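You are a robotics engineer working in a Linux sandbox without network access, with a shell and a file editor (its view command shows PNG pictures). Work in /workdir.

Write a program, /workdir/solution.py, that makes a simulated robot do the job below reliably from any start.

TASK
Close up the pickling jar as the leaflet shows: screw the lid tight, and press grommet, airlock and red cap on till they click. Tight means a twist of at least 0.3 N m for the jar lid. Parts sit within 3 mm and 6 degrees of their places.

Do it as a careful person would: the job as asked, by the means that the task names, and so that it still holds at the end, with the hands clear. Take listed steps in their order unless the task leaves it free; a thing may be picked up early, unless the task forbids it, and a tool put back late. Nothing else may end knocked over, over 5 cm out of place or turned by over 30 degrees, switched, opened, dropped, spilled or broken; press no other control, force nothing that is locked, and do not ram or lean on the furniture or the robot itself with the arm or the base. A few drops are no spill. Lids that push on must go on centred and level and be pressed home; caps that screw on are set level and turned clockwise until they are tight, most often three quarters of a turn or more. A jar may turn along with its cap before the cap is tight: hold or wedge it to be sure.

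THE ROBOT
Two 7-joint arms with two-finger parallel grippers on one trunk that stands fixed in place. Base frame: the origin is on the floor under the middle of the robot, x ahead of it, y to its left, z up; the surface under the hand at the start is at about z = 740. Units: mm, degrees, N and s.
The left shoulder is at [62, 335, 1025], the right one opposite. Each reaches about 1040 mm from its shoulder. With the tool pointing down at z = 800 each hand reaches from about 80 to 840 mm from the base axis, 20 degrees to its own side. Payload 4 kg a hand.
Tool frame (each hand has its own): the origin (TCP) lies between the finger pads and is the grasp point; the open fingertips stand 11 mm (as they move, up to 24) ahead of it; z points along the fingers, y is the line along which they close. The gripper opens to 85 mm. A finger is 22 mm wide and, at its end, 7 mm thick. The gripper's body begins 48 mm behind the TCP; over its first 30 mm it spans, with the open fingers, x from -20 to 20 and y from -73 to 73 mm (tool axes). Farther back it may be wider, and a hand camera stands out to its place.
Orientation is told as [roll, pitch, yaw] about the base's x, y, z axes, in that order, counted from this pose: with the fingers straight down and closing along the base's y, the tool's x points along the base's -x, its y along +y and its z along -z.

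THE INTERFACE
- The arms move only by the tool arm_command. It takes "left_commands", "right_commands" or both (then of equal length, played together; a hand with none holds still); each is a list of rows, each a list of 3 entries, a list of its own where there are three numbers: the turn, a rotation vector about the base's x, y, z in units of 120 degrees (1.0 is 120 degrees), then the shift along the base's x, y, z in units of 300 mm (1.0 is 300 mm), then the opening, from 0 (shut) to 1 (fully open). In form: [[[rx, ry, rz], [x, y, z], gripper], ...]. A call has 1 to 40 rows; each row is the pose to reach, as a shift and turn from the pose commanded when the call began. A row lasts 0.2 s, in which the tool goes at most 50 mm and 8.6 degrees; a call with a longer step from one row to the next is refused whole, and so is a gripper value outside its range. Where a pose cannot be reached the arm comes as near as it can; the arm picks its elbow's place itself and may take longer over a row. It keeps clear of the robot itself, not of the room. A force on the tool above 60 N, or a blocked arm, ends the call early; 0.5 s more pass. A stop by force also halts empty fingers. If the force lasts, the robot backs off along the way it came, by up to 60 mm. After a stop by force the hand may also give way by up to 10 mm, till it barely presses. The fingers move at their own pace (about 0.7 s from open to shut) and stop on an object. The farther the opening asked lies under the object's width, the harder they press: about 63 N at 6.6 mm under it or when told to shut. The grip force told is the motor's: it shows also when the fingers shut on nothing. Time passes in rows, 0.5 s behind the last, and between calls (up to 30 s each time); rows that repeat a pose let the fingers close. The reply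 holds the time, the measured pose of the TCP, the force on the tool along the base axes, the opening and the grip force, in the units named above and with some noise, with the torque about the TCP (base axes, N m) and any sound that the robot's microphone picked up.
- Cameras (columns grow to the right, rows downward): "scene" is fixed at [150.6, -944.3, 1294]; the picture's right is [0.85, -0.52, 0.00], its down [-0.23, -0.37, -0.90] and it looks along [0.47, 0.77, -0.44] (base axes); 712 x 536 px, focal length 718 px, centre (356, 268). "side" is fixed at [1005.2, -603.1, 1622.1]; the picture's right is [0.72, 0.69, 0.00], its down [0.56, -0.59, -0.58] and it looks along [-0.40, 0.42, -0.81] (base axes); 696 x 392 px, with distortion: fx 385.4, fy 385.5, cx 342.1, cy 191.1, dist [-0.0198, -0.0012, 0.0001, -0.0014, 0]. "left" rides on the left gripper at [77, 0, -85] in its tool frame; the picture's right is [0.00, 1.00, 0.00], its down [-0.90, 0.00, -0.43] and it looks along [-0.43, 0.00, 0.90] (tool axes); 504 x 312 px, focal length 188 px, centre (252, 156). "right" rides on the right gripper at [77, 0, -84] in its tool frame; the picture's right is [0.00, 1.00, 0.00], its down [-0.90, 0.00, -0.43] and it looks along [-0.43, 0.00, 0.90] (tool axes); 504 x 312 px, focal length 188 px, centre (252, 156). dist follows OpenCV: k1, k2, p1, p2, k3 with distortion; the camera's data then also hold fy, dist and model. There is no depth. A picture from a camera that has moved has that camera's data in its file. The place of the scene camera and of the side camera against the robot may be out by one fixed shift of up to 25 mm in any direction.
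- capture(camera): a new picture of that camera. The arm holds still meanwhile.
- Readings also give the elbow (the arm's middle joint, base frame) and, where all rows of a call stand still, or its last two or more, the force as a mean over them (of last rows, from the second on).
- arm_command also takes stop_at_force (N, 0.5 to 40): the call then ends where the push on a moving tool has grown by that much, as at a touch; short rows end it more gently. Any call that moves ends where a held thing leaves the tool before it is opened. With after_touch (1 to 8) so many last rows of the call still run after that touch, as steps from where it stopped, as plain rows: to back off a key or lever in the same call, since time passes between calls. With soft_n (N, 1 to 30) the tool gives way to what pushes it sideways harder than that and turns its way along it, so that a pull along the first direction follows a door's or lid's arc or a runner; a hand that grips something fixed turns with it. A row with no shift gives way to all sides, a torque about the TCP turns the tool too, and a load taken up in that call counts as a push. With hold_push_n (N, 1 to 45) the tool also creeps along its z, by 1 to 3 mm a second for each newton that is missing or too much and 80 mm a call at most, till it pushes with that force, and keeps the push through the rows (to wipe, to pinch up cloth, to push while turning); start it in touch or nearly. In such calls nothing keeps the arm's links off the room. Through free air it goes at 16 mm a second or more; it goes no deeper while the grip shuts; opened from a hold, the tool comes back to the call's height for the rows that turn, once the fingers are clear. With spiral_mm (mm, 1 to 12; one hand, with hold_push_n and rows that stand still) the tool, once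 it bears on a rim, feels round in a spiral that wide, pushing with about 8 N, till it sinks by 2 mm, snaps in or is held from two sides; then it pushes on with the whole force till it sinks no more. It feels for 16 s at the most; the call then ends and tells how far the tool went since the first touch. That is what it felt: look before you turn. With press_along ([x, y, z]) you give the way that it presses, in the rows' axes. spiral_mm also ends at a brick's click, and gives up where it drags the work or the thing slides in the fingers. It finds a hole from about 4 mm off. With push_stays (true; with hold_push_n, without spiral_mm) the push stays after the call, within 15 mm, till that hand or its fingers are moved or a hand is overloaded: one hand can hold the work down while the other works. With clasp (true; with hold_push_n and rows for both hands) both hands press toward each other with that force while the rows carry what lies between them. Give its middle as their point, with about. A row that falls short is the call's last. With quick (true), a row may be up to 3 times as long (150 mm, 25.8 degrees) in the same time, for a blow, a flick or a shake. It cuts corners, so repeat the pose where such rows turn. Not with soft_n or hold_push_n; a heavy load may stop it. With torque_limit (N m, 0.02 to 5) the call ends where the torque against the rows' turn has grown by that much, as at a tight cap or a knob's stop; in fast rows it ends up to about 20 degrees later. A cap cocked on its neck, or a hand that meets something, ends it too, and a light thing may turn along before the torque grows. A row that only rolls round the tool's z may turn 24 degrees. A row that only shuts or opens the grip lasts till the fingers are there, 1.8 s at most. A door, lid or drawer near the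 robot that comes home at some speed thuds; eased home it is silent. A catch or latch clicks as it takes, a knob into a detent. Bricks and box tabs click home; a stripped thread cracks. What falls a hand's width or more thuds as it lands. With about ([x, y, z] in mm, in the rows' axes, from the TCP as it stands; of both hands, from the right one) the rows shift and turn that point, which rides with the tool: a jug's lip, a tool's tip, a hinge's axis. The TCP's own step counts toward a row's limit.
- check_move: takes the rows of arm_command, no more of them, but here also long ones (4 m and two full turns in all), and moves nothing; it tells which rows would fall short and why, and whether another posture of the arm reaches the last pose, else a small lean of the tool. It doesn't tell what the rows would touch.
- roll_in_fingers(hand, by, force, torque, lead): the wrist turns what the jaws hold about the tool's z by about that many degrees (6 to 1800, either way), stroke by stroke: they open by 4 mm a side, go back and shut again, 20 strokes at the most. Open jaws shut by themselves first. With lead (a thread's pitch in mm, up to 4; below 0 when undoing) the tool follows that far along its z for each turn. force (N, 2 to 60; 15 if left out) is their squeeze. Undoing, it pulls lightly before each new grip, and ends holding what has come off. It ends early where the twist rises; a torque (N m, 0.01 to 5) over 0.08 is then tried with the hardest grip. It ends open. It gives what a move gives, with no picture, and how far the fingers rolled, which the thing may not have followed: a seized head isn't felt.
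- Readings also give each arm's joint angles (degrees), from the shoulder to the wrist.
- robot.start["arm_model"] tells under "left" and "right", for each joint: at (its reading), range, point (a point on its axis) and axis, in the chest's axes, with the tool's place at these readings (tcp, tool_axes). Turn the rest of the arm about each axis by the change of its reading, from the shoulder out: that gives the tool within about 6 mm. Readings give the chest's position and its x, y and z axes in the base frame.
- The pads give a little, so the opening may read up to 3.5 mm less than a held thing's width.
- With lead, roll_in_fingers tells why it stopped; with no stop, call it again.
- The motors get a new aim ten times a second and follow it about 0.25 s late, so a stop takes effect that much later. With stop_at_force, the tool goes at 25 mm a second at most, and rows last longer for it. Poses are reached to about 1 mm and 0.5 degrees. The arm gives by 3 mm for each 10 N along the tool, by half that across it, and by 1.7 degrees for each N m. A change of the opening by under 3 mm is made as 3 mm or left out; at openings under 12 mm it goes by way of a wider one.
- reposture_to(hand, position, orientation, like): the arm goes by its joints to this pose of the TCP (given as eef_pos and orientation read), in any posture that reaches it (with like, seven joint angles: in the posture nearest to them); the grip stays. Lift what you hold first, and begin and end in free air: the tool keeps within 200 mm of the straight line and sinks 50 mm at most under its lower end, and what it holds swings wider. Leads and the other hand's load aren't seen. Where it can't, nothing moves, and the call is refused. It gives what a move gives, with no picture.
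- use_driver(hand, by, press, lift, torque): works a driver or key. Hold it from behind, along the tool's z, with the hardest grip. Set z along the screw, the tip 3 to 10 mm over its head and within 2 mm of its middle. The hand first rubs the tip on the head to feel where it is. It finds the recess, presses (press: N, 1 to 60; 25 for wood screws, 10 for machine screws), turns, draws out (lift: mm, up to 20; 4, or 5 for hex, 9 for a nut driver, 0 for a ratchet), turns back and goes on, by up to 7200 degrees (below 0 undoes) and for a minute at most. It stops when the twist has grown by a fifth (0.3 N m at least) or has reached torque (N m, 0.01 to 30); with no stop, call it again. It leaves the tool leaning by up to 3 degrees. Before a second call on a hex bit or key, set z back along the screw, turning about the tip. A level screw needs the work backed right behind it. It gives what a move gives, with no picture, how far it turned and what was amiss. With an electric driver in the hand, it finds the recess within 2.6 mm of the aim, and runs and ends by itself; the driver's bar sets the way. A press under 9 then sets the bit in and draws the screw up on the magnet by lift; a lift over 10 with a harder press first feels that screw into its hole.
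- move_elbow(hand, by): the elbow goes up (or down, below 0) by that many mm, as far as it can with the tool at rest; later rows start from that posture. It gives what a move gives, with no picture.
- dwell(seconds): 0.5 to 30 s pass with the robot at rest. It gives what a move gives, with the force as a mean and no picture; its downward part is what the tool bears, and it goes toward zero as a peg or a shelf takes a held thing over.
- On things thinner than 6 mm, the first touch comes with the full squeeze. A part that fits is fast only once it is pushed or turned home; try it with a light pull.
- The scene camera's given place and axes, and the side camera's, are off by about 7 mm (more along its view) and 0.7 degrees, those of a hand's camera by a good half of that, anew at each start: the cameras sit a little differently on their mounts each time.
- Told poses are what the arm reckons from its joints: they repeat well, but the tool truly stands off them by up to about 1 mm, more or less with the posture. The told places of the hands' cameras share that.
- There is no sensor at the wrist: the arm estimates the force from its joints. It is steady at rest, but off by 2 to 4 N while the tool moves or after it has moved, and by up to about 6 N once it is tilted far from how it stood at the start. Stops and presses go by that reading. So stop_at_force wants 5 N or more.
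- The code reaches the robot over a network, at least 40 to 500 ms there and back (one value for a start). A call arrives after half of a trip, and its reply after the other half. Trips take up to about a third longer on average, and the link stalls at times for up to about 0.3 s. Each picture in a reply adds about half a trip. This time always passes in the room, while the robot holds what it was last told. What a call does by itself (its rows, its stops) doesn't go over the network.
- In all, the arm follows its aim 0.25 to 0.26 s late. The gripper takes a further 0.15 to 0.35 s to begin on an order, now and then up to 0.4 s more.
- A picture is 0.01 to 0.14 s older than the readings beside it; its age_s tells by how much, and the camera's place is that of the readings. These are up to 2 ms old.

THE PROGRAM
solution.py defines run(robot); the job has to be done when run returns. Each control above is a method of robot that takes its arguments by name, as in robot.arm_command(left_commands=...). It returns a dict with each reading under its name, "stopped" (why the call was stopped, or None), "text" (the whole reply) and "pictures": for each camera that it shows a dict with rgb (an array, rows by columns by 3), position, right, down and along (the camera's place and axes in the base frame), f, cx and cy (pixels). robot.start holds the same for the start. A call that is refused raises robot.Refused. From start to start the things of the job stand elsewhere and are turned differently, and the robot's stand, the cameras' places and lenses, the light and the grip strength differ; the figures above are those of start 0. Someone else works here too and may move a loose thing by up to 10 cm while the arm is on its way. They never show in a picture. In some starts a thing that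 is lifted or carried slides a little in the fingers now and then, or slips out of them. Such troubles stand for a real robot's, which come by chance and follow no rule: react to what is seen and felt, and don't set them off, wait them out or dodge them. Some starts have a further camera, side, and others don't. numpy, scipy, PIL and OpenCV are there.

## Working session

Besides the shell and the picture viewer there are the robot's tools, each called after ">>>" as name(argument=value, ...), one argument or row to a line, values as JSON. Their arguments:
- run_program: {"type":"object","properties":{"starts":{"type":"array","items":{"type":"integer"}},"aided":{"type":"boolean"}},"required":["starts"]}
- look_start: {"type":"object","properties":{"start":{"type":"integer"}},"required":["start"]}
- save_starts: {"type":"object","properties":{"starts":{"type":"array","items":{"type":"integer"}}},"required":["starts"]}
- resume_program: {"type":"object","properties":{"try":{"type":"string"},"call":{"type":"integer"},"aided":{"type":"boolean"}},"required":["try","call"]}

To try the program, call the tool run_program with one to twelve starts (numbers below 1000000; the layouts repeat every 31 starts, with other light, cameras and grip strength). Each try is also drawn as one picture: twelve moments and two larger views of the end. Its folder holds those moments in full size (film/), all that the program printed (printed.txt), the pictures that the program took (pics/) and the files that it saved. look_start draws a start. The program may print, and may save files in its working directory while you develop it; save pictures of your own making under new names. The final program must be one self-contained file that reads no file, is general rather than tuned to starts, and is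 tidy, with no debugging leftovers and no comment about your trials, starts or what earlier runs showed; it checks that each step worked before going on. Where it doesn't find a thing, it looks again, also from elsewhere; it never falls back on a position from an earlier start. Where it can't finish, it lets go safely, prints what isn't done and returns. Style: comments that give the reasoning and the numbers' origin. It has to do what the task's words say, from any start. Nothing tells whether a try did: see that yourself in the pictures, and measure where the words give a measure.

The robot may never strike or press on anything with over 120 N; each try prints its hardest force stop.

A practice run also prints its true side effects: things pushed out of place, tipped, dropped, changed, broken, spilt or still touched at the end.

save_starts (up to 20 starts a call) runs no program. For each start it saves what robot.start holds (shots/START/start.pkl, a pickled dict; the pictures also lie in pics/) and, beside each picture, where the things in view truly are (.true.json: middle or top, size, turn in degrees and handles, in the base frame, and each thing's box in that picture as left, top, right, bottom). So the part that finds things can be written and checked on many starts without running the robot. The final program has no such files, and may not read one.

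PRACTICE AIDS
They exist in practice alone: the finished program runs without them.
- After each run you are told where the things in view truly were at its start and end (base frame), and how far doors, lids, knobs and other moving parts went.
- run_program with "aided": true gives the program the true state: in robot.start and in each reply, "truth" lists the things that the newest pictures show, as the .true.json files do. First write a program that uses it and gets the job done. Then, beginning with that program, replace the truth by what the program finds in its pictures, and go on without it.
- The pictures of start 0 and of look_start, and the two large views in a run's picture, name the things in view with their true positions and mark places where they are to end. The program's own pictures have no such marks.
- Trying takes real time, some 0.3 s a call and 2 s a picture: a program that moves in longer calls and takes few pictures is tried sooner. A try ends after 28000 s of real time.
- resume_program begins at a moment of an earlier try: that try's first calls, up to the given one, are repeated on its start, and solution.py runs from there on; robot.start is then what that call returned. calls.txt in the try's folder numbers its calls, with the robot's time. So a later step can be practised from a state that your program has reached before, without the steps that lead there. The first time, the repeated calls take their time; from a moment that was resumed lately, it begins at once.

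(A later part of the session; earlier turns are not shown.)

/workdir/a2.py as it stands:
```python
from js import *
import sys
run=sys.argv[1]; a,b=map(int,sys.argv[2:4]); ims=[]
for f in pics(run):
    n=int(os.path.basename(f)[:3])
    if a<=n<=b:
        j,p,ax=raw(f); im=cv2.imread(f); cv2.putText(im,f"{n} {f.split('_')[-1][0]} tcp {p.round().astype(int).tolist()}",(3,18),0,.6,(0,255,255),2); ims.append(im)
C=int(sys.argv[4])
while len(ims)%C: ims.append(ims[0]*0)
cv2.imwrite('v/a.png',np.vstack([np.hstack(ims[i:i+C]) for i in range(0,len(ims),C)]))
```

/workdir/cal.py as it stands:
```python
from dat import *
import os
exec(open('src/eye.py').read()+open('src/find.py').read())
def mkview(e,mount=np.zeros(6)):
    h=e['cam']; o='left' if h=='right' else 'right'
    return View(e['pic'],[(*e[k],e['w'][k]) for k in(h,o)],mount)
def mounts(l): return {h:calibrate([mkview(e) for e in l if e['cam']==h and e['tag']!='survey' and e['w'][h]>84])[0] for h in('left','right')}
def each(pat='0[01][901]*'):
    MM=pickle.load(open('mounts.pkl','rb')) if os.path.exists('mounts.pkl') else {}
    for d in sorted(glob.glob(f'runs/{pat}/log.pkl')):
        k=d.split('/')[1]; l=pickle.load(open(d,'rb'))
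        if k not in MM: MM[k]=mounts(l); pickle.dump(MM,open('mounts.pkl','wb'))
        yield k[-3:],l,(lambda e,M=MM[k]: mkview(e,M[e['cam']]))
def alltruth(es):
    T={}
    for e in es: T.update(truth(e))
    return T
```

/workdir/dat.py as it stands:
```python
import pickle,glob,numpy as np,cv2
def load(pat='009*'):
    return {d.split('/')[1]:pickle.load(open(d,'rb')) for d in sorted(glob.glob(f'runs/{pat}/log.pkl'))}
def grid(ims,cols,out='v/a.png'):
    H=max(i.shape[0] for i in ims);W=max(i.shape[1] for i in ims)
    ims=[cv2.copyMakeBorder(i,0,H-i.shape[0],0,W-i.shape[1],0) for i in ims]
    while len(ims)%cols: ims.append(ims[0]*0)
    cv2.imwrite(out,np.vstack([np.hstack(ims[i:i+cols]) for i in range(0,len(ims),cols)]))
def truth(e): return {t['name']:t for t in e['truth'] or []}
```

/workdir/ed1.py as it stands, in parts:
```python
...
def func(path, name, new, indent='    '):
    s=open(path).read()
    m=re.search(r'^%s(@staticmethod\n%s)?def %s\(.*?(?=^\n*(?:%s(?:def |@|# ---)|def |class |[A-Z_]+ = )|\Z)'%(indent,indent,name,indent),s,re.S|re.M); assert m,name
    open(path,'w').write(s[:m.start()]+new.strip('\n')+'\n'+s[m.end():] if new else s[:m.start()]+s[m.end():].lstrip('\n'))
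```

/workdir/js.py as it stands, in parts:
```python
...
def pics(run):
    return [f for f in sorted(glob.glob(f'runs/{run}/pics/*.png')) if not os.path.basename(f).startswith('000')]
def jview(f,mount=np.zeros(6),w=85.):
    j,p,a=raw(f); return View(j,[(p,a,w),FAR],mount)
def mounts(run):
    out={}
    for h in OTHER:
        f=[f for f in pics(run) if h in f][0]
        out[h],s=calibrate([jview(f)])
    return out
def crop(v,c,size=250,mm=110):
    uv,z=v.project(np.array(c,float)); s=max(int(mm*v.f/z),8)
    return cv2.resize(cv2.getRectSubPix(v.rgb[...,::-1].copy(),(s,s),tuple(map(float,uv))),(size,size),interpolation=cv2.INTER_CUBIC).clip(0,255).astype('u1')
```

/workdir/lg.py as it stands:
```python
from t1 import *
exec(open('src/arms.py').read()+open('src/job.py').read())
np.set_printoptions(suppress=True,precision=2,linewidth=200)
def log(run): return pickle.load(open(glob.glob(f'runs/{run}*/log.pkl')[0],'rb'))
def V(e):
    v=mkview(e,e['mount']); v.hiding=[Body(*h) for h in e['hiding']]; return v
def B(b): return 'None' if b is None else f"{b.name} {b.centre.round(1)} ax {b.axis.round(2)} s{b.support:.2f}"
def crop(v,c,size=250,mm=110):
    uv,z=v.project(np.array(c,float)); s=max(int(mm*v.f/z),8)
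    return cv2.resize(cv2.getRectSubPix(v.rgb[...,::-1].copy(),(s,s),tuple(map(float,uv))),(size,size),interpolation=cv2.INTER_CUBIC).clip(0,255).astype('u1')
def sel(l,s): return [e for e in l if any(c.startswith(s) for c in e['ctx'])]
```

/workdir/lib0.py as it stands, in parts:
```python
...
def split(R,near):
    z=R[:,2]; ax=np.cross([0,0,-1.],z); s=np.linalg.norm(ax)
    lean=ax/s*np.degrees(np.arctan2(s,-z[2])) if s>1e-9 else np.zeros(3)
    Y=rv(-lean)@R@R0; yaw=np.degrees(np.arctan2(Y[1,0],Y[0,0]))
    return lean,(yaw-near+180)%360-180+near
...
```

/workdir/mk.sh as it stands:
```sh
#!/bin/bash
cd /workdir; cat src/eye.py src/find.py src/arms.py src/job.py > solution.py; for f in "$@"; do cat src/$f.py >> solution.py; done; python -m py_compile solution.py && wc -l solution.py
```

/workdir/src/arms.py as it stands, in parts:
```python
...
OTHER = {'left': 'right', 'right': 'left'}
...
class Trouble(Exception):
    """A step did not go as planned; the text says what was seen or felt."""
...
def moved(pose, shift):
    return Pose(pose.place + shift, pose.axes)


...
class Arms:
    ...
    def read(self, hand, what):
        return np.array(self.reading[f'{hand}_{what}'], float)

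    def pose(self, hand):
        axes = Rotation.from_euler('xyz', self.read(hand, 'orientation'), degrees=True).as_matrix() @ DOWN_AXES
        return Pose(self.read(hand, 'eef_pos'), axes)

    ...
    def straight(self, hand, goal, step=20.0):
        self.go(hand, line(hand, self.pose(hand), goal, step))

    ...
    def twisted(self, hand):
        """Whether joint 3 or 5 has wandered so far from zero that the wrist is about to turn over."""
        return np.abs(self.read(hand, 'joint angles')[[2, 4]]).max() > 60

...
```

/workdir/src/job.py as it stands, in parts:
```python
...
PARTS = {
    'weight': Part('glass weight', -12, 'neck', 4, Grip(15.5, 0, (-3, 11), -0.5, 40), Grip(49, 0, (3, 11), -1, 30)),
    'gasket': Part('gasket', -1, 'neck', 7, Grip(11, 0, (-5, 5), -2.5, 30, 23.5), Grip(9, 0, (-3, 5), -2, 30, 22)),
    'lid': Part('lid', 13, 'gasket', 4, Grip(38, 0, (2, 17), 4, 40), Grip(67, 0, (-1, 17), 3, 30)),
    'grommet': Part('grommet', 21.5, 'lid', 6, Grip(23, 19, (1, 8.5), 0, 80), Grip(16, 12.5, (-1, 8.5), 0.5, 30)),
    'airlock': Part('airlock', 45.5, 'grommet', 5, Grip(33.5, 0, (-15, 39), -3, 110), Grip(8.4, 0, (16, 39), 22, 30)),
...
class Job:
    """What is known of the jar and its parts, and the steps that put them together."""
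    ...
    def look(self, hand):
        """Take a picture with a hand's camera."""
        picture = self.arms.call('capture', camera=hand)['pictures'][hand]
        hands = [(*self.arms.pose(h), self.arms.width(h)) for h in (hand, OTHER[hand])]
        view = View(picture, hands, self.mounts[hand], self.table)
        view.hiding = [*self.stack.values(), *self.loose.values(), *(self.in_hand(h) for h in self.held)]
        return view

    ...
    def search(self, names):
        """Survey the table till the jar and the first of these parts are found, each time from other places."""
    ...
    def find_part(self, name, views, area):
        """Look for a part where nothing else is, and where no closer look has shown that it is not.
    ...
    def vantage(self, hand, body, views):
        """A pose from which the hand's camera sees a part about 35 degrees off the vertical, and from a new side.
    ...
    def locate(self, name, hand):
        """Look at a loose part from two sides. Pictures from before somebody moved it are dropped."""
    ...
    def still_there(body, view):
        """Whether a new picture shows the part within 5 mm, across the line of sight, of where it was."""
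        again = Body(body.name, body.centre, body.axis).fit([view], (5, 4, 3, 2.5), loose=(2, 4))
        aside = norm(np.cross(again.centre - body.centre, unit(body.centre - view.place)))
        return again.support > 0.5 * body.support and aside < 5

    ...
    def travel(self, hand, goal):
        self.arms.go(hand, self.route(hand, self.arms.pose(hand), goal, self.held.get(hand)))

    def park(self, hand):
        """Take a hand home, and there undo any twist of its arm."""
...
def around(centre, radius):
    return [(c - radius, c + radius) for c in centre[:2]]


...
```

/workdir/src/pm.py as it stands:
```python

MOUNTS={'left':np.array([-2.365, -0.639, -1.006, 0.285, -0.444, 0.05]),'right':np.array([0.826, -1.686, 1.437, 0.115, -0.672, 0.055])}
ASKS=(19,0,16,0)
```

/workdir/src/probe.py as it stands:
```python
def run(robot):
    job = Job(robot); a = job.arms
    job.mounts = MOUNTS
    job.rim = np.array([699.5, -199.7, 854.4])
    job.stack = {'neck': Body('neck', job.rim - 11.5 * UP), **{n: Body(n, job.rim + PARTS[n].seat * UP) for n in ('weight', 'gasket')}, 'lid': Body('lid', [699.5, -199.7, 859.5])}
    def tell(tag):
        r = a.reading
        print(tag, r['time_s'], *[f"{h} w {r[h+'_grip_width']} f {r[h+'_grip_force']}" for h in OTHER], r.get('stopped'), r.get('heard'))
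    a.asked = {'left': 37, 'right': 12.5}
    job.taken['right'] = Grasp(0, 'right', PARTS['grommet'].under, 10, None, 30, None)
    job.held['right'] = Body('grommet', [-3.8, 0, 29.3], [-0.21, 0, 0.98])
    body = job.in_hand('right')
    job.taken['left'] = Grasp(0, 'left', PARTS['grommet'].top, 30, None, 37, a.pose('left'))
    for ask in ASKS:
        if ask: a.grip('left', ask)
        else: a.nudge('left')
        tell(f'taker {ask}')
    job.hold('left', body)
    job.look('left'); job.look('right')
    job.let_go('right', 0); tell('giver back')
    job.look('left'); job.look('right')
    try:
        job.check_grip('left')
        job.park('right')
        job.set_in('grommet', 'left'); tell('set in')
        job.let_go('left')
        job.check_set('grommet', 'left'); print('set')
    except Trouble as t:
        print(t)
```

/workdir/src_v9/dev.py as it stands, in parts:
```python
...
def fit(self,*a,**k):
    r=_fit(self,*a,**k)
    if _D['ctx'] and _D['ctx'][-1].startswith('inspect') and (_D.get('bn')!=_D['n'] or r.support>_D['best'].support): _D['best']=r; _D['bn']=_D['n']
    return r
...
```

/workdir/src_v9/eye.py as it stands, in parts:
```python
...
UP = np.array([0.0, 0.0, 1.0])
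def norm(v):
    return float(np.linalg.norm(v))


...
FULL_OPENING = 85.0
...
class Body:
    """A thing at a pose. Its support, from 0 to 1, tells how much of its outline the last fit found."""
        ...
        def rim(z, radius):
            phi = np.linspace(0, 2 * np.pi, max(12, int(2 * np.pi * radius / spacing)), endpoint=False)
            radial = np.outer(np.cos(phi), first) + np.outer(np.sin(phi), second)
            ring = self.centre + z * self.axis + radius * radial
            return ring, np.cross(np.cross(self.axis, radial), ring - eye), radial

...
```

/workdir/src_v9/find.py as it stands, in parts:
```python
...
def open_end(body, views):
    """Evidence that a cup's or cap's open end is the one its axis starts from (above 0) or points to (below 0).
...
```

>>> resume_program(
  try="031_start449120",
  call=152,
)

```text
start 449120: the program ran to its end; ended at 333 s after 10 calls; force stops 0; side effects: pk grommet is still touched; picture: runs/033_start449120/film.png
truly, at the start (base frame, mm): glass weight middle [626.0, 193.0, 751.0], turned 14.0 degrees; jar gasket middle [795.0, -100.0, 745.0], turned -123.0 degrees; float cup middle [601.0, -184.0, 756.0], turned -147.0 degrees; jar lid middle [592.0, -33.0, 764.0], turned -76.0 degrees; grommet middle [639.0, -548.0, 748.0], turned 138.0 degrees; airlock middle [547.0, -301.0, 757.0], turned -168.0 degrees; airlock cap middle [746.0, -576.0, 746.0], turned 39.0 degrees; airlock board middle [684.0, -414.0, 757.0], turned -94.0 degrees; spout middle [576.0, -725.0, 801.0], turned -90.0 degrees; lid board middle [681.0, 45.0, 744.0], turned -77.0 degrees; carbon cartridge middle [685.0, -695.0, 785.0], turned -90.0 degrees; pickling jar middle [700.0, -200.0, 797.0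], turned -90.0 degrees
truly, at the end (base frame, mm): glass weight middle [699.0, -200.0, 843.0], turned -7.0 degrees; float cup middle [601.0, -184.0, 756.0], turned -147.0 degrees; jar lid middle [700.0, -200.0, 860.0], turned -91.0 degrees; grommet middle [108.0, -11.0, 151.0], turned -173.0 degrees; airlock middle [547.0, -301.0, 757.0], turned -168.0 degrees; airlock cap middle [746.0, -576.0, 746.0], turned 39.0 degrees; pickling jar middle [700.0, -200.0, 797.0], turned -94.0 degrees; lid board middle [681.0, 45.0, 744.0], turned -77.0 degrees; pickling jar leaflet middle [953.0, 22.0, 873.0], turned -89.0 degrees; airlock board middle [684.0, -414.0, 757.0], turned -94.0 degrees
taker 19 325.4 left w 18.4 f 2.3 right w 12.8 f 2.3 None None
taker 0 326.6 left w 18.0 f 0.9 right w 13.3 f 3.4 None None
taker 16 327.6 left w 15.1 f 1.0 right w 13.3 f 3.4 stopped in row 1 (left hand): the held thing left the tool; the commanded pose is now the measured one None
taker 0 328.9 left w 14.8 f 1.1 right w 13.3 f 3.1 None None
giver back 332.3 left w 14.8 f 0.1 right w 24.0 f 0.1 None thud
the grommet slipped out of the fingers
```

```bash
cd /workdir && cp final_v9.py solution.py; cat > ho2.py <<'E'
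from capk import *
import sys
M=mounts('031_start449120'); run=sys.argv[1]
c=np.array([589,0,996.])
rows=[]
for h in ('left','right'):
    rows.append(np.hstack([(255*(crop(jview(f,M[h]),c,450,70)/255.)**.5).astype('u1') for f in pics(run) if h in f][:4]))
cv2.imwrite('v/a.png',np.vstack(rows))
E
python ho2.py 033_start449120; cat runs/033_start449120/dbg.txt | cut -c1-220
```

```text
325s #1   . l 1 [581.5,28.3,992.2] [97.5,-4.0,-150.5] F [3.8,3.1,2.5] Tz -0.59 w 18.4 2.3 q [-38,121,-103,119,-30,-21,52] 
327s #2   . l 3 [581.5,28.5,992.3] [97.5,-4.0,-150.5] F [3.7,4.1,2.7] Tz -0.59 w 18.0 0.9 q [-38,121,-103,119,-30,-21,52] 
328s #3   . l 1 [581.5,28.7,992.2] [97.5,-4.0,-150.5] F [3.7,4.0,2.7] Tz -0.6 w 15.1 1.0 q [-38,121,-103,119,-30,-21,52] {'stopped': 'stopped in row 1 (left hand): the held thing left the tool; the commanded pose is now 
329s #4   . l 3 [581.5,28.8,992.1] [97.5,-4.0,-150.5] F [4.1,2.3,2.5] Tz -0.57 w 14.8 1.1 q [-38,121,-103,119,-30,-21,52] 
331s #7   . r 1 [589.6,-29.2,997.9] [178.2,85.0,88.4] F [8.4,-0.7,-1.0] Tz 1.43 w 24.0 0.0 q [-32,113,-112,87,38,45,69] {'heard': 'thud'}
331s #7 HEARD thud F [8.4,-0.7,-1.0]
332s #8   . r 5 [589.8,-83.6,992.9] [178.0,85.0,88.1] F [9.5,2.8,-0.4] Tz 1.54 w 24.0 0.1 q [-37,114,-113,86,36,52,70] {'heard': 'thud'}
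332s #8 HEARD thud F [9.5,2.8,-0.4]
332s #10 cpu 0
```

View /workdir/v/a.png

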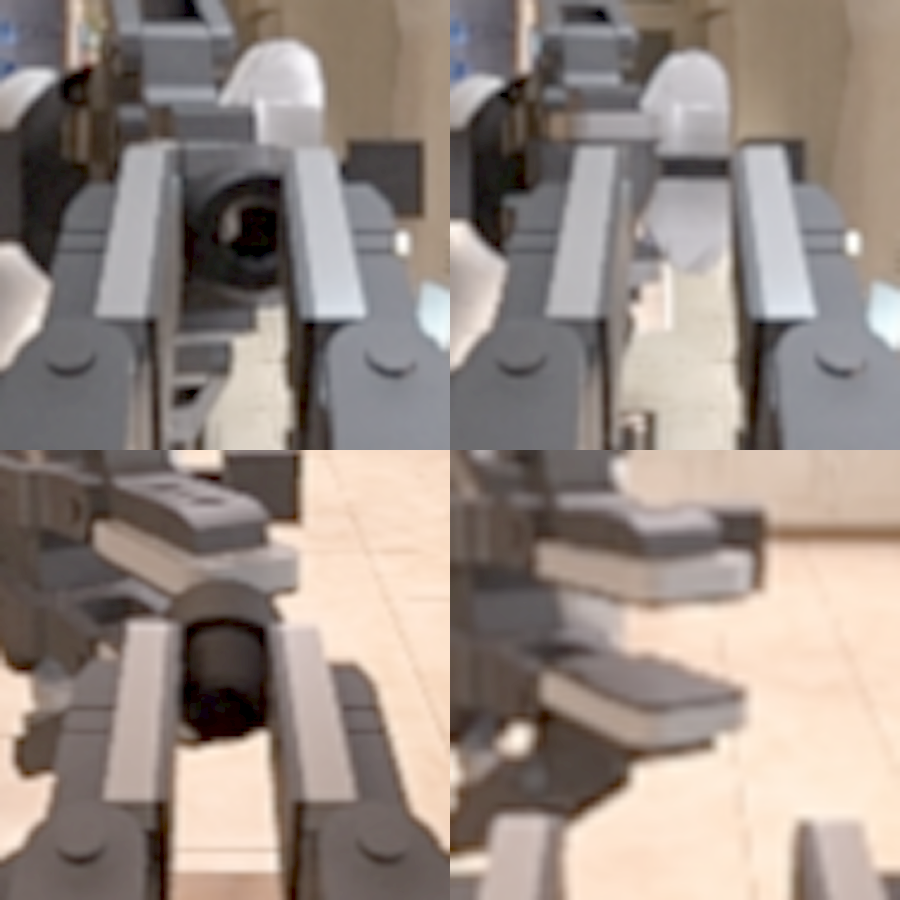

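```bash
cd /workdir && python - <<'E'
import re
s=open('src/probe.py').read()
s=s.replace("    job.taken['left'] = Grasp","    a.straight('left', moved(a.pose('left'), DEEPER * np.array([0, -1, 0])))\n    job.taken['left'] = Grasp")
open('src/probe.py','w').write(s)
s=open('src/pm.py').read().replace("ASKS=(19,0,16,0)","ASKS=(19,0)\nDEEPER=2.0")
open('src/pm.py','w').write(s)
E
./mk.sh pm probe dev
```

```text
1839 solution.py
```

>>> resume_program(
  try="031_start449120",
  call=152,
)

```text
start 449120: the program ran to its end; ended at 409 s after 61 calls; force stops 0; side effects: none; picture: runs/034_start449120/film.png
truly, at the start (base frame, mm): glass weight middle [626.0, 193.0, 751.0], turned 14.0 degrees; jar gasket middle [795.0, -100.0, 745.0], turned -123.0 degrees; float cup middle [601.0, -184.0, 756.0], turned -147.0 degrees; jar lid middle [592.0, -33.0, 764.0], turned -76.0 degrees; grommet middle [639.0, -548.0, 748.0], turned 138.0 degrees; airlock middle [547.0, -301.0, 757.0], turned -168.0 degrees; airlock cap middle [746.0, -576.0, 746.0], turned 39.0 degrees; airlock board middle [684.0, -414.0, 757.0], turned -94.0 degrees; spout middle [576.0, -725.0, 801.0], turned -90.0 degrees; lid board middle [681.0, 45.0, 744.0], turned -77.0 degrees; carbon cartridge middle [685.0, -695.0, 785.0], turned -90.0 degrees; pickling jar middle [700.0, -200.0, 797.0], turned -90.0 degrees
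truly, at the end (base frame, mm): glass weight middle [699.0, -200.0, 843.0], turned -7.0 degrees; float cup middle [601.0, -184.0, 756.0], turned -147.0 degrees; jar lid middle [700.0, -200.0, 860.0], turned -90.0 degrees; grommet middle [700.0, -200.0, 878.0], turned 85.0 degrees; airlock middle [547.0, -301.0, 757.0], turned -168.0 degrees; airlock cap middle [746.0, -576.0, 746.0], turned 39.0 degrees; pickling jar middle [700.0, -200.0, 797.0], turned -93.0 degrees; airlock board middle [684.0, -414.0, 757.0], turned -94.0 degrees; lid board middle [681.0, 45.0, 744.0], turned -77.0 degrees; valve leaflet middle [921.0, -420.0, 873.0], turned 90.0 degrees; pickling jar leaflet middle [953.0, 22.0, 873.0], turned -89.0 degrees; carbon cartridge middle [685.0, -695.0, 785.0], turned -90.0 degrees; spout middle [576.0, -725.0, 801.0], turned -90.0 degrees
taker 19 326.5 left w 18.9 f 7.0 right w 13.9 f 6.6 None None
taker 0 327.7 left w 19.2 f 7.9 right w 13.9 f 7.1 None None
giver back 331.1 left w 18.4 f 5.3 right w 23.6 f 0.1 None None
set in 404.7 left w 23.1 f 20.9 right w 85.2 f 0.1 None None
set
```

```bash
cd /workdir && cp final_v9.py solution.py; python ho2.py 034_start449120; cat runs/034_start449120/dbg.txt | cut -c1-190 | sed 's/ q \[.*\]//'
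```

```text
325s #1   . l 2 [581.5,25.9,992.3] [97.5,-3.9,-150.5] F [4.0,1.8,2.7] Tz -0.56 w 37.6 0.1 
326s #2   . l 1 [581.5,26.1,992.0] [97.4,-4.0,-150.5] F [3.8,2.2,2.6] Tz -0.56 w 18.9 7.0 
328s #3   . l 3 [581.5,26.1,992.0] [97.4,-4.0,-150.5] F [3.7,2.3,2.6] Tz -0.55 w 19.2 7.9 
330s #6   . r 1 [589.4,-28.4,997.2] [177.7,85.0,87.9] F [8.4,3.6,-0.8] Tz 1.43 w 23.6 0.0 
331s #7   . r 5 [589.2,-83.1,992.4] [177.9,85.0,88.1] F [8.5,3.6,-0.4] Tz 1.41 w 23.6 0.1 
338s #10   . r 29 [390.0,-435.5,980.2] [-0.1,15.2,180.0] F [1.7,1.2,0.7] Tz 0.03 w 23.6 0.1 
343s #11   . r 0 [390.2,-435.7,979.7] [-0.1,0.0,-179.8] F [-0.2,1.2,-1.9] Tz -0.16 w 23.6 0.1 
343s #11 -- untwist right
348s #12   . l 24 [659.0,-165.9,934.9] [0.0,29.8,140.3] F [2.8,0.9,-0.4] Tz -0.27 w 18.4 4.7 
354s #13   . r 24 [645.8,-292.4,850.3] [-1.5,84.8,-121.9] F [9.0,2.9,2.1] Tz 0.95 w 85.2 0.2 
354s #15 line_up lid rim [699.9,-199.3,855.3] true None side [0.0,0.0,0.0] sup 0.82 0.02
354s #15 refit 2 grommet [664.3,-169.9,912.1] tilt 0.6 sup 0.49 tool [-5.5,-0.0,23.2] 30.4
358s #16   . l 7 [694.8,-194.7,919.2] [0.0,30.4,139.9] F [1.4,1.7,1.6] Tz -0.21 w 23.1 21.9 
358s #18 line_up lid rim [700.1,-199.3,854.7] true None side [0.0,0.0,0.0] sup 0.80 0.02
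358s #18 refit 2 grommet [700.0,-199.1,896.7] tilt 4.0 sup 0.49 tool [-5.5,-0.0,22.8] 34.4
360s #19   . l 2 [693.6,-193.6,912.3] [-0.1,34.4,139.9] F [1.1,1.0,1.1] Tz -0.19 w 23.1 20.4 
361s #20   . l 2 [693.2,-194.1,911.9] [-0.1,34.4,139.9] F [1.4,1.1,1.1] Tz -0.18 w 23.1 21.1 
363s #21   . l 7 [693.0,-194.2,906.8] [-0.1,34.4,140.0] F [1.8,0.6,1.6] Tz -0.14 w 23.1 21.3 {'stopped': 'stopped in row 6 (left hand): the force on the tool cha
365s #22   . l 5 [693.2,-194.4,906.2] [0.1,34.5,140.1] F [1.2,0.8,2.2] Tz 0.06 w 23.1 21.8 {'stopped': 'stopped in row 5 (left hand): the force on the tool chang
366s #23   . l 5 [693.5,-194.4,917.7] [0.1,34.5,140.0] F [3.0,-0.6,2.1] Tz -0.06 w 23.1 21.2 
369s #24   . l 7 [659.0,-164.6,932.2] [-0.1,34.3,140.4] F [1.8,2.5,3.1] Tz -0.41 w 23.1 21.0 
369s #26 line_up lid rim [700.2,-199.0,855.7] true None side [0.0,0.0,0.0] sup 0.80 0.03
369s #26 refit 2 grommet [665.5,-169.9,910.4] tilt 0.2 sup 0.49 tool [-5.4,-0.0,22.8] 34.1
371s #27   . l 7 [694.3,-194.5,917.9] [-0.1,33.9,139.9] F [1.3,1.0,0.7] Tz -0.04 w 23.1 21.6 
371s #29 line_up lid rim [700.5,-199.2,854.5] true None side [0.0,0.0,0.0] sup 0.76 0.01
371s #29 refit 2 grommet [700.6,-199.7,896.0] tilt 0.4 sup 0.49 tool [-5.4,-0.0,22.8] 34.3
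373s #30   . l 2 [693.4,-193.7,912.6] [0.1,34.4,140.0] F [2.3,0.8,1.9] Tz -0.01 w 23.1 21.3 
374s #31   . l 2 [694.3,-194.2,911.8] [0.1,34.3,140.0] F [1.9,0.7,0.5] Tz -0.07 w 23.1 21.0 
376s #32   . l 7 [693.5,-194.4,907.5] [0.1,34.3,140.0] F [1.3,1.0,1.5] Tz -0.11 w 23.1 21.8 {'stopped': 'stopped in row 6 (left hand): the force on the tool chan
378s #33   . l 5 [693.4,-194.0,907.2] [0.3,34.5,140.5] F [0.1,1.1,2.1] Tz -0.14 w 23.1 21.4 {'stopped': 'stopped in row 5 (left hand): the force on the tool chan
379s #34   . l 4 [694.6,-194.2,917.0] [0.0,34.2,140.5] F [2.4,1.7,1.4] Tz -0.28 w 23.1 21.5 
381s #35   . l 7 [659.7,-164.8,932.2] [0.1,34.6,140.0] F [3.2,2.0,1.0] Tz -0.19 w 23.1 21.0 
381s #37 line_up lid rim [699.9,-199.1,855.7] true None side [0.0,0.0,0.0] sup 0.80 0.03
381s #37 refit 2 grommet [666.5,-170.6,910.5] tilt 3.9 sup 0.52 tool [-5.0,-0.0,22.9] 30.7
384s #38   . l 7 [693.7,-194.2,918.3] [-0.3,30.6,139.8] F [2.9,1.1,1.6] Tz -0.3 w 23.1 21.7 
384s #40 line_up lid rim [700.1,-199.3,854.8] true None side [0.0,0.0,0.0] sup 0.78 0.02
384s #40 refit 2 grommet [699.0,-198.6,895.7] tilt 4.2 sup 0.47 tool [-5.6,-0.0,22.9] 34.8
387s #41   . l 6 [693.8,-194.3,917.8] [0.3,34.7,140.1] F [2.2,0.8,1.1] Tz -0.08 w 23.1 21.2 
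387s #43 line_up lid rim [700.1,-199.3,854.7] true None side [0.0,0.0,0.0] sup 0.78 0.01
387s #43 refit 2 grommet [700.2,-199.8,895.4] tilt 0.3 sup 0.53 tool [-5.8,-0.0,23.2] 34.8
389s #44   . l 2 [694.8,-193.8,912.7] [-0.3,34.8,140.2] F [2.2,1.7,1.6] Tz -0.25 w 23.1 20.8 
390s #45   . l 2 [695.1,-193.5,912.5] [0.3,34.7,140.1] F [1.5,1.0,1.5] Tz -0.13 w 23.1 21.2 
392s #46   . l 7 [694.3,-194.2,908.4] [0.3,34.9,140.1] F [0.6,1.0,1.6] Tz -0.04 w 23.1 21.4 {'stopped': 'stopped in row 6 (left hand): the force on the tool cha
394s #47   . l 5 [694.4,-193.9,908.6] [0.4,35.3,140.1] F [0.2,0.9,2.0] Tz -0.15 w 23.1 20.8 {'stopped': 'stopped in row 5 (left hand): the force on the tool chan
395s #48   . l 4 [695.0,-193.6,917.9] [-0.4,35.0,139.7] F [2.4,2.6,1.4] Tz -0.31 w 23.1 21.5 
397s #49   . l 7 [658.7,-164.6,932.0] [0.2,34.8,140.6] F [2.2,1.6,1.2] Tz -0.22 w 23.1 20.9 
397s #51 line_up lid rim [700.1,-199.2,855.8] true None side [0.0,0.0,0.0] sup 0.82 0.03
397s #51 refit 2 grommet [665.2,-170.1,910.3] tilt 1.8 sup 0.48 tool [-5.4,-0.0,22.7] 33.0
400s #52   . l 7 [694.8,-194.1,918.3] [-0.2,32.9,139.8] F [0.8,3.0,1.9] Tz -0.27 w 23.1 21.6 
400s #54 line_up lid rim [700.3,-199.2,854.9] true None side [0.0,0.0,0.0] sup 0.79 0.01
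400s #54 refit 2 grommet [700.8,-199.1,895.8] tilt 0.6 sup 0.50 tool [-5.7,-0.0,23.2] 33.5
402s #55   . l 2 [692.6,-194.4,913.4] [-0.1,33.4,139.9] F [2.4,1.2,1.4] Tz -0.18 w 23.1 21.0 
403s #56   . l 2 [693.3,-194.0,913.0] [-0.1,33.4,139.9] F [2.0,0.7,1.4] Tz -0.25 w 23.1 21.6 
405s #57   . l 7 [694.0,-193.9,903.4] [0.4,33.8,140.6] F [4.3,-0.4,5.9] Tz -0.19 w 23.1 20.9 
405s #57 set_in grommet gap 4.6 F [4.3,-0.4,5.9]
406s #58   . l 1 [694.0,-193.8,903.2] [0.4,33.8,140.6] F [2.3,0.8,0.2] Tz -0.2 w 34.0 0.0 
408s #59   . l 5 [676.5,-180.3,948.5] [0.3,33.5,140.5] F [1.9,2.1,1.8] Tz -0.2 w 34.0 0.1 
408s #61 line_up lid rim [700.0,-199.0,855.0] true None side [0.0,0.0,0.0] sup 0.62 0.01
408s #61 inspect True lid [700.0,-199.0,860.1] tilt 0.0 sup 0.62 off [-0.0,0.0,-16.4]
408s #61 cpu 4
```

View /workdir/v/a.png

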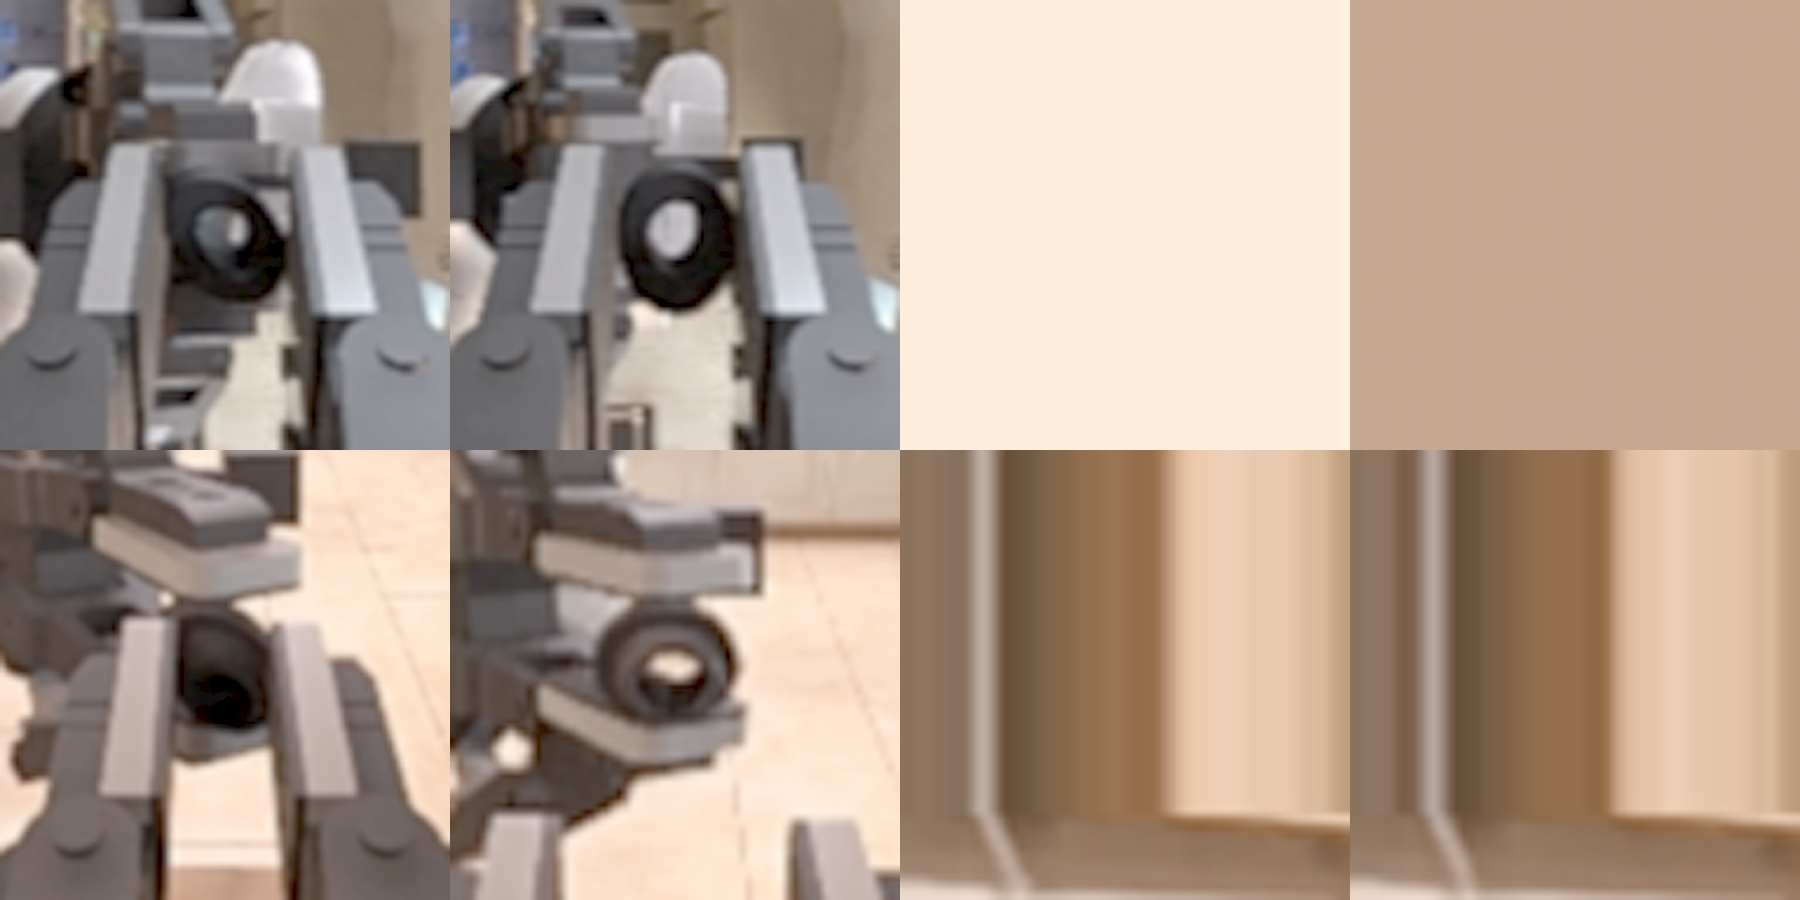

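```bash
cd /workdir; cat runs/031_start683453/printed.txt; python a2.py 031_start683453 26 48 3
```

```text
glass weight: the fingers closed to 0 mm without it
The jar is closed up.
```

View /workdir/v/a.png

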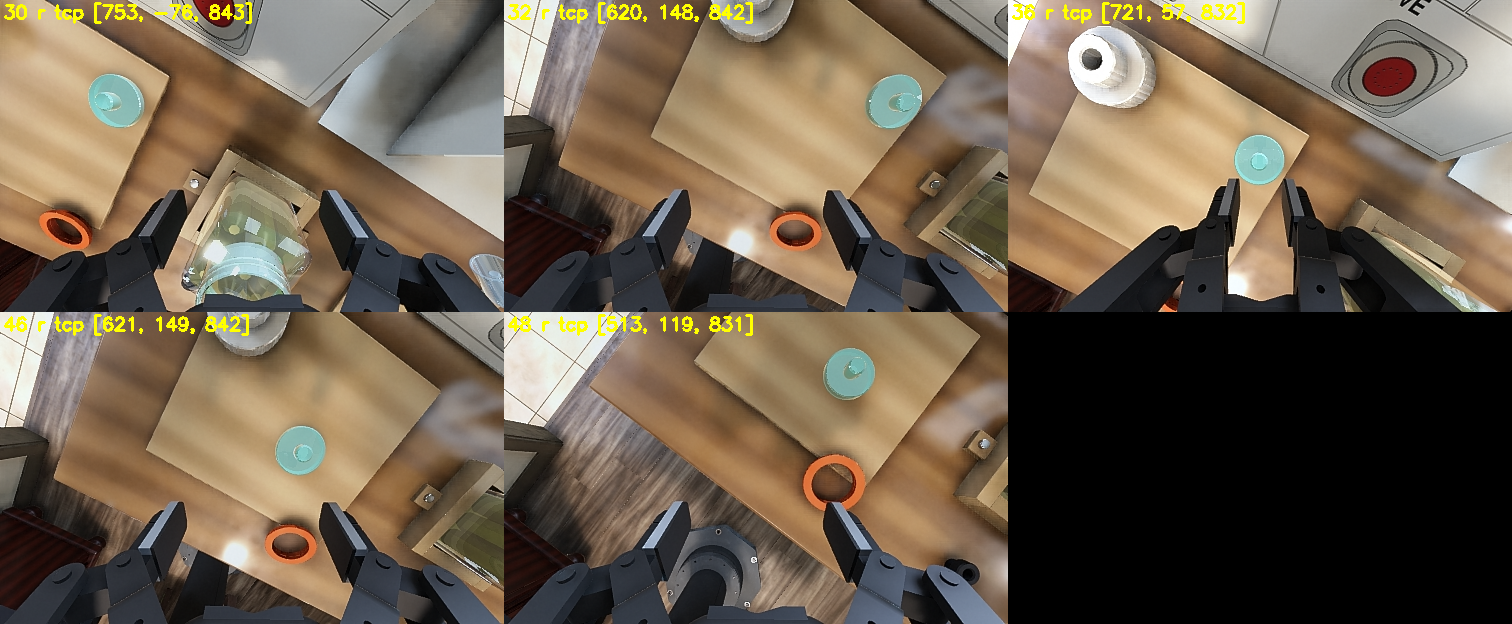

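```bash
cd /workdir && cat ed1.py; cat > ed40.py <<'E'
from ed1 import *
func('src/job.py','locate','''    def locate(self, name, hand):
        """Look at a loose part from two sides. Pictures from before somebody moved it are dropped.

        One picture leaves its distance 5 mm or more in doubt, so it is the fit to all that has to show in each.
        """
        self.park(OTHER[hand])
        if self.arms.twisted(hand):
            self.park(hand)
        self.arms.asked[hand] = FULL_OPENING
        views = []
        for _ in range(6):
            body = self.loose[name]
            self.travel(hand, self.vantage(hand, body, views))
            views.append(self.look(hand))
            found = self.find_part(name, views, around(body.centre, 40)) if len(views) > 1 else body
            if not found or not all(self.still_there(found, view) for view in views):
                views = views[-1:]
                found = self.find_part(name, views, around(body.centre, 140))
            if not found:
                break
            self.loose[name] = found
            if len(views) > 2 or len(views) == 2 and (name != 'cup' or abs(open_end(found, views)) > 0.05):
                return views
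        self.mistaken.append(self.loose.pop(name))
        raise Trouble('it does not show again where it was seen')
''')
E
cp -r src src_v9_check; diff -r src_v9 src | head; rm -r src_v9_check; python ed40.py; diff src_v9/job.py src/job.py
cat > lc2.py <<'E'
# old and new verdicts on logged pairs of locate pictures
from lg import *
import sys,os,re
from multiprocessing import Pool
def one(run):
    l=pickle.load(open(f'runs/{run}/log.pkl','rb')); out=[]
    txt=open(f'runs/{run}/dbg.txt').read()
    m=re.search(r'found neck \[(.*?)\]',txt)
    if not m: return out
    neck=np.array(eval(m.group(1)))
    loc=[(int(t),n,np.array(eval(c))) for t,n,c in re.findall(r'(\d+)s #\d+ located \w+ \d (\w+) \[(.*?)\]',txt)]
    for a,b in zip(l,l[1:]):
        if not(a['ctx'][-2].startswith('locate') and a['ctx'][-2]==b['ctx'][-2]): continue
        name=a['ctx'][-2].split()[1]; t=int(b['tag'].split()[-1][:-1])
        k=[x for x in loc if x[1]==name and x[0]>=t]
        if not k: continue
        j=Job.__new__(Job); j.rim=neck+11.5*UP; j.table=j.rim[2]-115; j.stack={'neck':Body('neck',neck)}; j.mistaken=[]
        j.loose={h[0]:Body(*h) for h in b['hiding'] if h[0] in PARTS and h[1][2]<800}
        old=j.loose.get(name); c=old.centre if old else k[0][2]
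        vs=[V(a),V(b)]
        f=j.find_part(name,vs,around(c,40))
        sup=[Body(name,f.centre,f.axis).fit([v],(5,4,3,2.5),loose=(2,4)).support/f.support for v in vs] if f else []
        ok=bool(f) and all(j.still_there(f,v) for v in vs)
        out.append((run,t,name,k[0][0]==t,ok,B(f),np.round(sup,2).tolist(),round(norm(f.centre-k[0][2]),1) if f else None))
    return out
if __name__=='__main__':
    runs=[os.path.basename(os.path.dirname(p)) for p in sorted(glob.glob('runs/0[23][0-9]_*/log.pkl')+glob.glob('runs/01[89]_*/log.pkl')) if p[5:8] not in('033','034')]
    with Pool(os.cpu_count()) as p: R=sum(p.map(one,runs),[])
    print(len(runs),'runs',len(R),'pairs; ended there & ok',sum(r[3] and r[4] for r in R))
    for r in R:
        if not(r[3] and r[4]) or min(r[6])<.62: print(*r)
E
nproc; time python lc2.py
```

```text
import re
def sub(path, old, new):
    s=open(path).read(); assert s.count(old)==1,(path,s.count(old),old[:60]); open(path,'w').write(s.replace(old,new))
def func(path, name, new, indent='    '):
    s=open(path).read()
    m=re.search(r'^%s(@staticmethod\n%s)?def %s\(.*?(?=^\n*(?:%s(?:def |@|# ---)|def |class |[A-Z_]+ = )|\Z)'%(indent,indent,name,indent),s,re.S|re.M); assert m,name
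    open(path,'w').write(s[:m.start()]+new.strip('\n')+'\n'+s[m.end():] if new else s[:m.start()]+s[m.end():].lstrip('\n'))
Only in src: pm.py
Only in src: probe.py
193c193,196
<         """Look at a loose part from two sides. Pictures from before somebody moved it are dropped."""
---
>         """Look at a loose part from two sides. Pictures from before somebody moved it are dropped.
> 
>         One picture leaves its distance 5 mm or more in doubt, so it is the fit to all that has to show in each.
>         """
202,212c205,213
<             view = self.look(hand)
<             views.append(view)
<             if not self.still_there(body, view):
<                 views, body = [view], self.find_part(name, [view], around(body.centre, 140))
<             elif len(views) > 1:
<                 body = self.find_part(name, views, around(body.centre, 40))
<             if not body:
<                 self.mistaken.append(self.loose.pop(name))
<                 raise Trouble('it is not where it was seen')
<             self.loose[name] = body
<             if len(views) > 2 or len(views) == 2 and (name != 'cup' or abs(open_end(body, views)) > 0.05):
---
>             views.append(self.look(hand))
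>             found = self.find_part(name, views, around(body.centre, 40)) if len(views) > 1 else body
>             if not found or not all(self.still_there(found, view) for view in views):
>                 views = views[-1:]
>                 found = self.find_part(name, views, around(body.centre, 140))
>             if not found:
>                 break
>             self.loose[name] = found
>             if len(views) > 2 or len(views) == 2 and (name != 'cup' or abs(open_end(found, views)) > 0.05):
214c215,216
<         raise Trouble('it does not show twice in the same place')
---
>         self.mistaken.append(self.loose.pop(name))
>         raise Trouble('it does not show again where it was seen')
2multiprocessing.pool.RemoteTraceback: 
"""
Traceback (most recent call last):
  File "/workdir/lc2.py", line 13, in one
    if not(a['ctx'][-2].startswith('locate') and a['ctx'][-2]==b['ctx'][-2]): continue
           ~~~~~~~~^^^^
IndexError: list index out of range
"""

The above exception was the direct cause of the following exception:

Traceback (most recent call last):
  File "/workdir/lc2.py", line 28, in <module>
    with Pool(os.cpu_count()) as p: R=sum(p.map(one,runs),[])
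                                          ~~~~~^^^^^^^^^^
IndexError: list index out of range

real	0m1.095s
user	0m0.811s
sys	0m0.522s
```

```bash
cd /workdir && cat t1.py | head -20; sed -i "s/if not(a\['ctx'\]\[-2\]/if len(a['ctx'])<2 or len(b['ctx'])<2 or not(a['ctx'][-2]/" lc2.py; time python lc2.py
```

```text
from cal import *
NM={'weight':'glass weight','gasket':'jar gasket','lid':'jar lid','grommet':'grommet','airlock':'airlock','cup':'float cup','cap':'airlock cap','neck':'pickling jar'}
def draw(v,b,size=180,hiding=(),zoom=None):
    uv,z=v.project(b.centre); s=zoom or (max(max(2*r for _,_,r in b.solids),max(h for _,h,_ in b.solids)*2)*1.15+18)*v.f/z
    s=max(8,min(int(s),400)); k=size/s
    im=cv2.resize(cv2.getRectSubPix(v.rgb[...,::-1].copy(),(s,s),tuple(map(float,uv))),(size,size),interpolation=cv2.INTER_CUBIC).clip(0,255).astype('u1')
    e=b.edges(v,2.5)
    if e:
        for p,o,m in zip(v.project(e[0])[0],e[2],e[3]):
            q=(p-uv)*k+size/2-.5; cv2.circle(im,tuple((q*16).astype(int)),12,(0,255,0) if abs(o)<.8 and m>.3 else (255,0,255),-1,cv2.LINE_AA,4)
    return im
def axes_for(tilt):
    if tilt<40: return [UP]
    if tilt>140: return [-UP]
    return [(np.cos(a),np.sin(a),0) for a in np.radians(np.arange(0,360,30))]
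if __name__=='__main__':
  import time
  D=load(); ims=[]
  for k,l in list(D.items())[:8]:
    for n,N in NM.items():
50 runs 0 pairs; ended there & ok 0
real	0m2.253s
user	0m1.052s
sys	0m1.959s
```

```bash
cd /workdir && python - <<'E'
from lg import *
l=log('030_start156748')
for e in l[5:12]: print(e['tag'],e['ctx'])
E
head -12 cal.py
```

```text
search  52s ['search ', 'survey ']
assemble weight 72s ['assemble weight', 'locate weight right']
assemble weight 75s ['assemble weight', 'locate weight right']
assemble weight 80s ['assemble weight', 'take weight']
assemble weight 95s ['assemble weight', 'set_in weight right']
assemble weight 95s ['assemble weight', 'set_in weight right']
assemble weight 106s ['assemble weight', 'inspect weight right']
from dat import *
import os
exec(open('src/eye.py').read()+open('src/find.py').read())
def mkview(e,mount=np.zeros(6)):
    h=e['cam']; o='left' if h=='right' else 'right'
    return View(e['pic'],[(*e[k],e['w'][k]) for k in(h,o)],mount)
def mounts(l): return {h:calibrate([mkview(e) for e in l if e['cam']==h and e['tag']!='survey' and e['w'][h]>84])[0] for h in('left','right')}
def each(pat='0[01][901]*'):
    MM=pickle.load(open('mounts.pkl','rb')) if os.path.exists('mounts.pkl') else {}
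    for d in sorted(glob.glob(f'runs/{pat}/log.pkl')):
        k=d.split('/')[1]; l=pickle.load(open(d,'rb'))
        if k not in MM: MM[k]=mounts(l); pickle.dump(MM,open('mounts.pkl','wb'))
```

```bash
cd /workdir && sed -i "s/\['ctx'\]\[-2\]/['ctx'][-1]/g" lc2.py; time OMP_NUM_THREADS=1 OPENBLAS_NUM_THREADS=1 python lc2.py
```

```text
50 runs 313 pairs; ended there & ok 309
021_start679495 163 lid False False None [] None
021_start841141 108 gasket False False gasket [586.5 -57.1 745. ] ax [-0.    0.01  1.  ] s0.44 [0.0, 1.41] 0.4
021_start88060 490 cup False True cup [ 737.8 -436.6  749.5] ax [ 0.91 -0.42  0.02] s0.70 [1.04, 0.98] 0.5
022_start79778 450 airlock False True airlock [692.3 310.2 756.1] ax [ 0.85  0.52 -0.03] s0.46 [1.11, 1.02] 0.2
real	0m51.019s
user	1m30.417s
sys	0m0.954s
```

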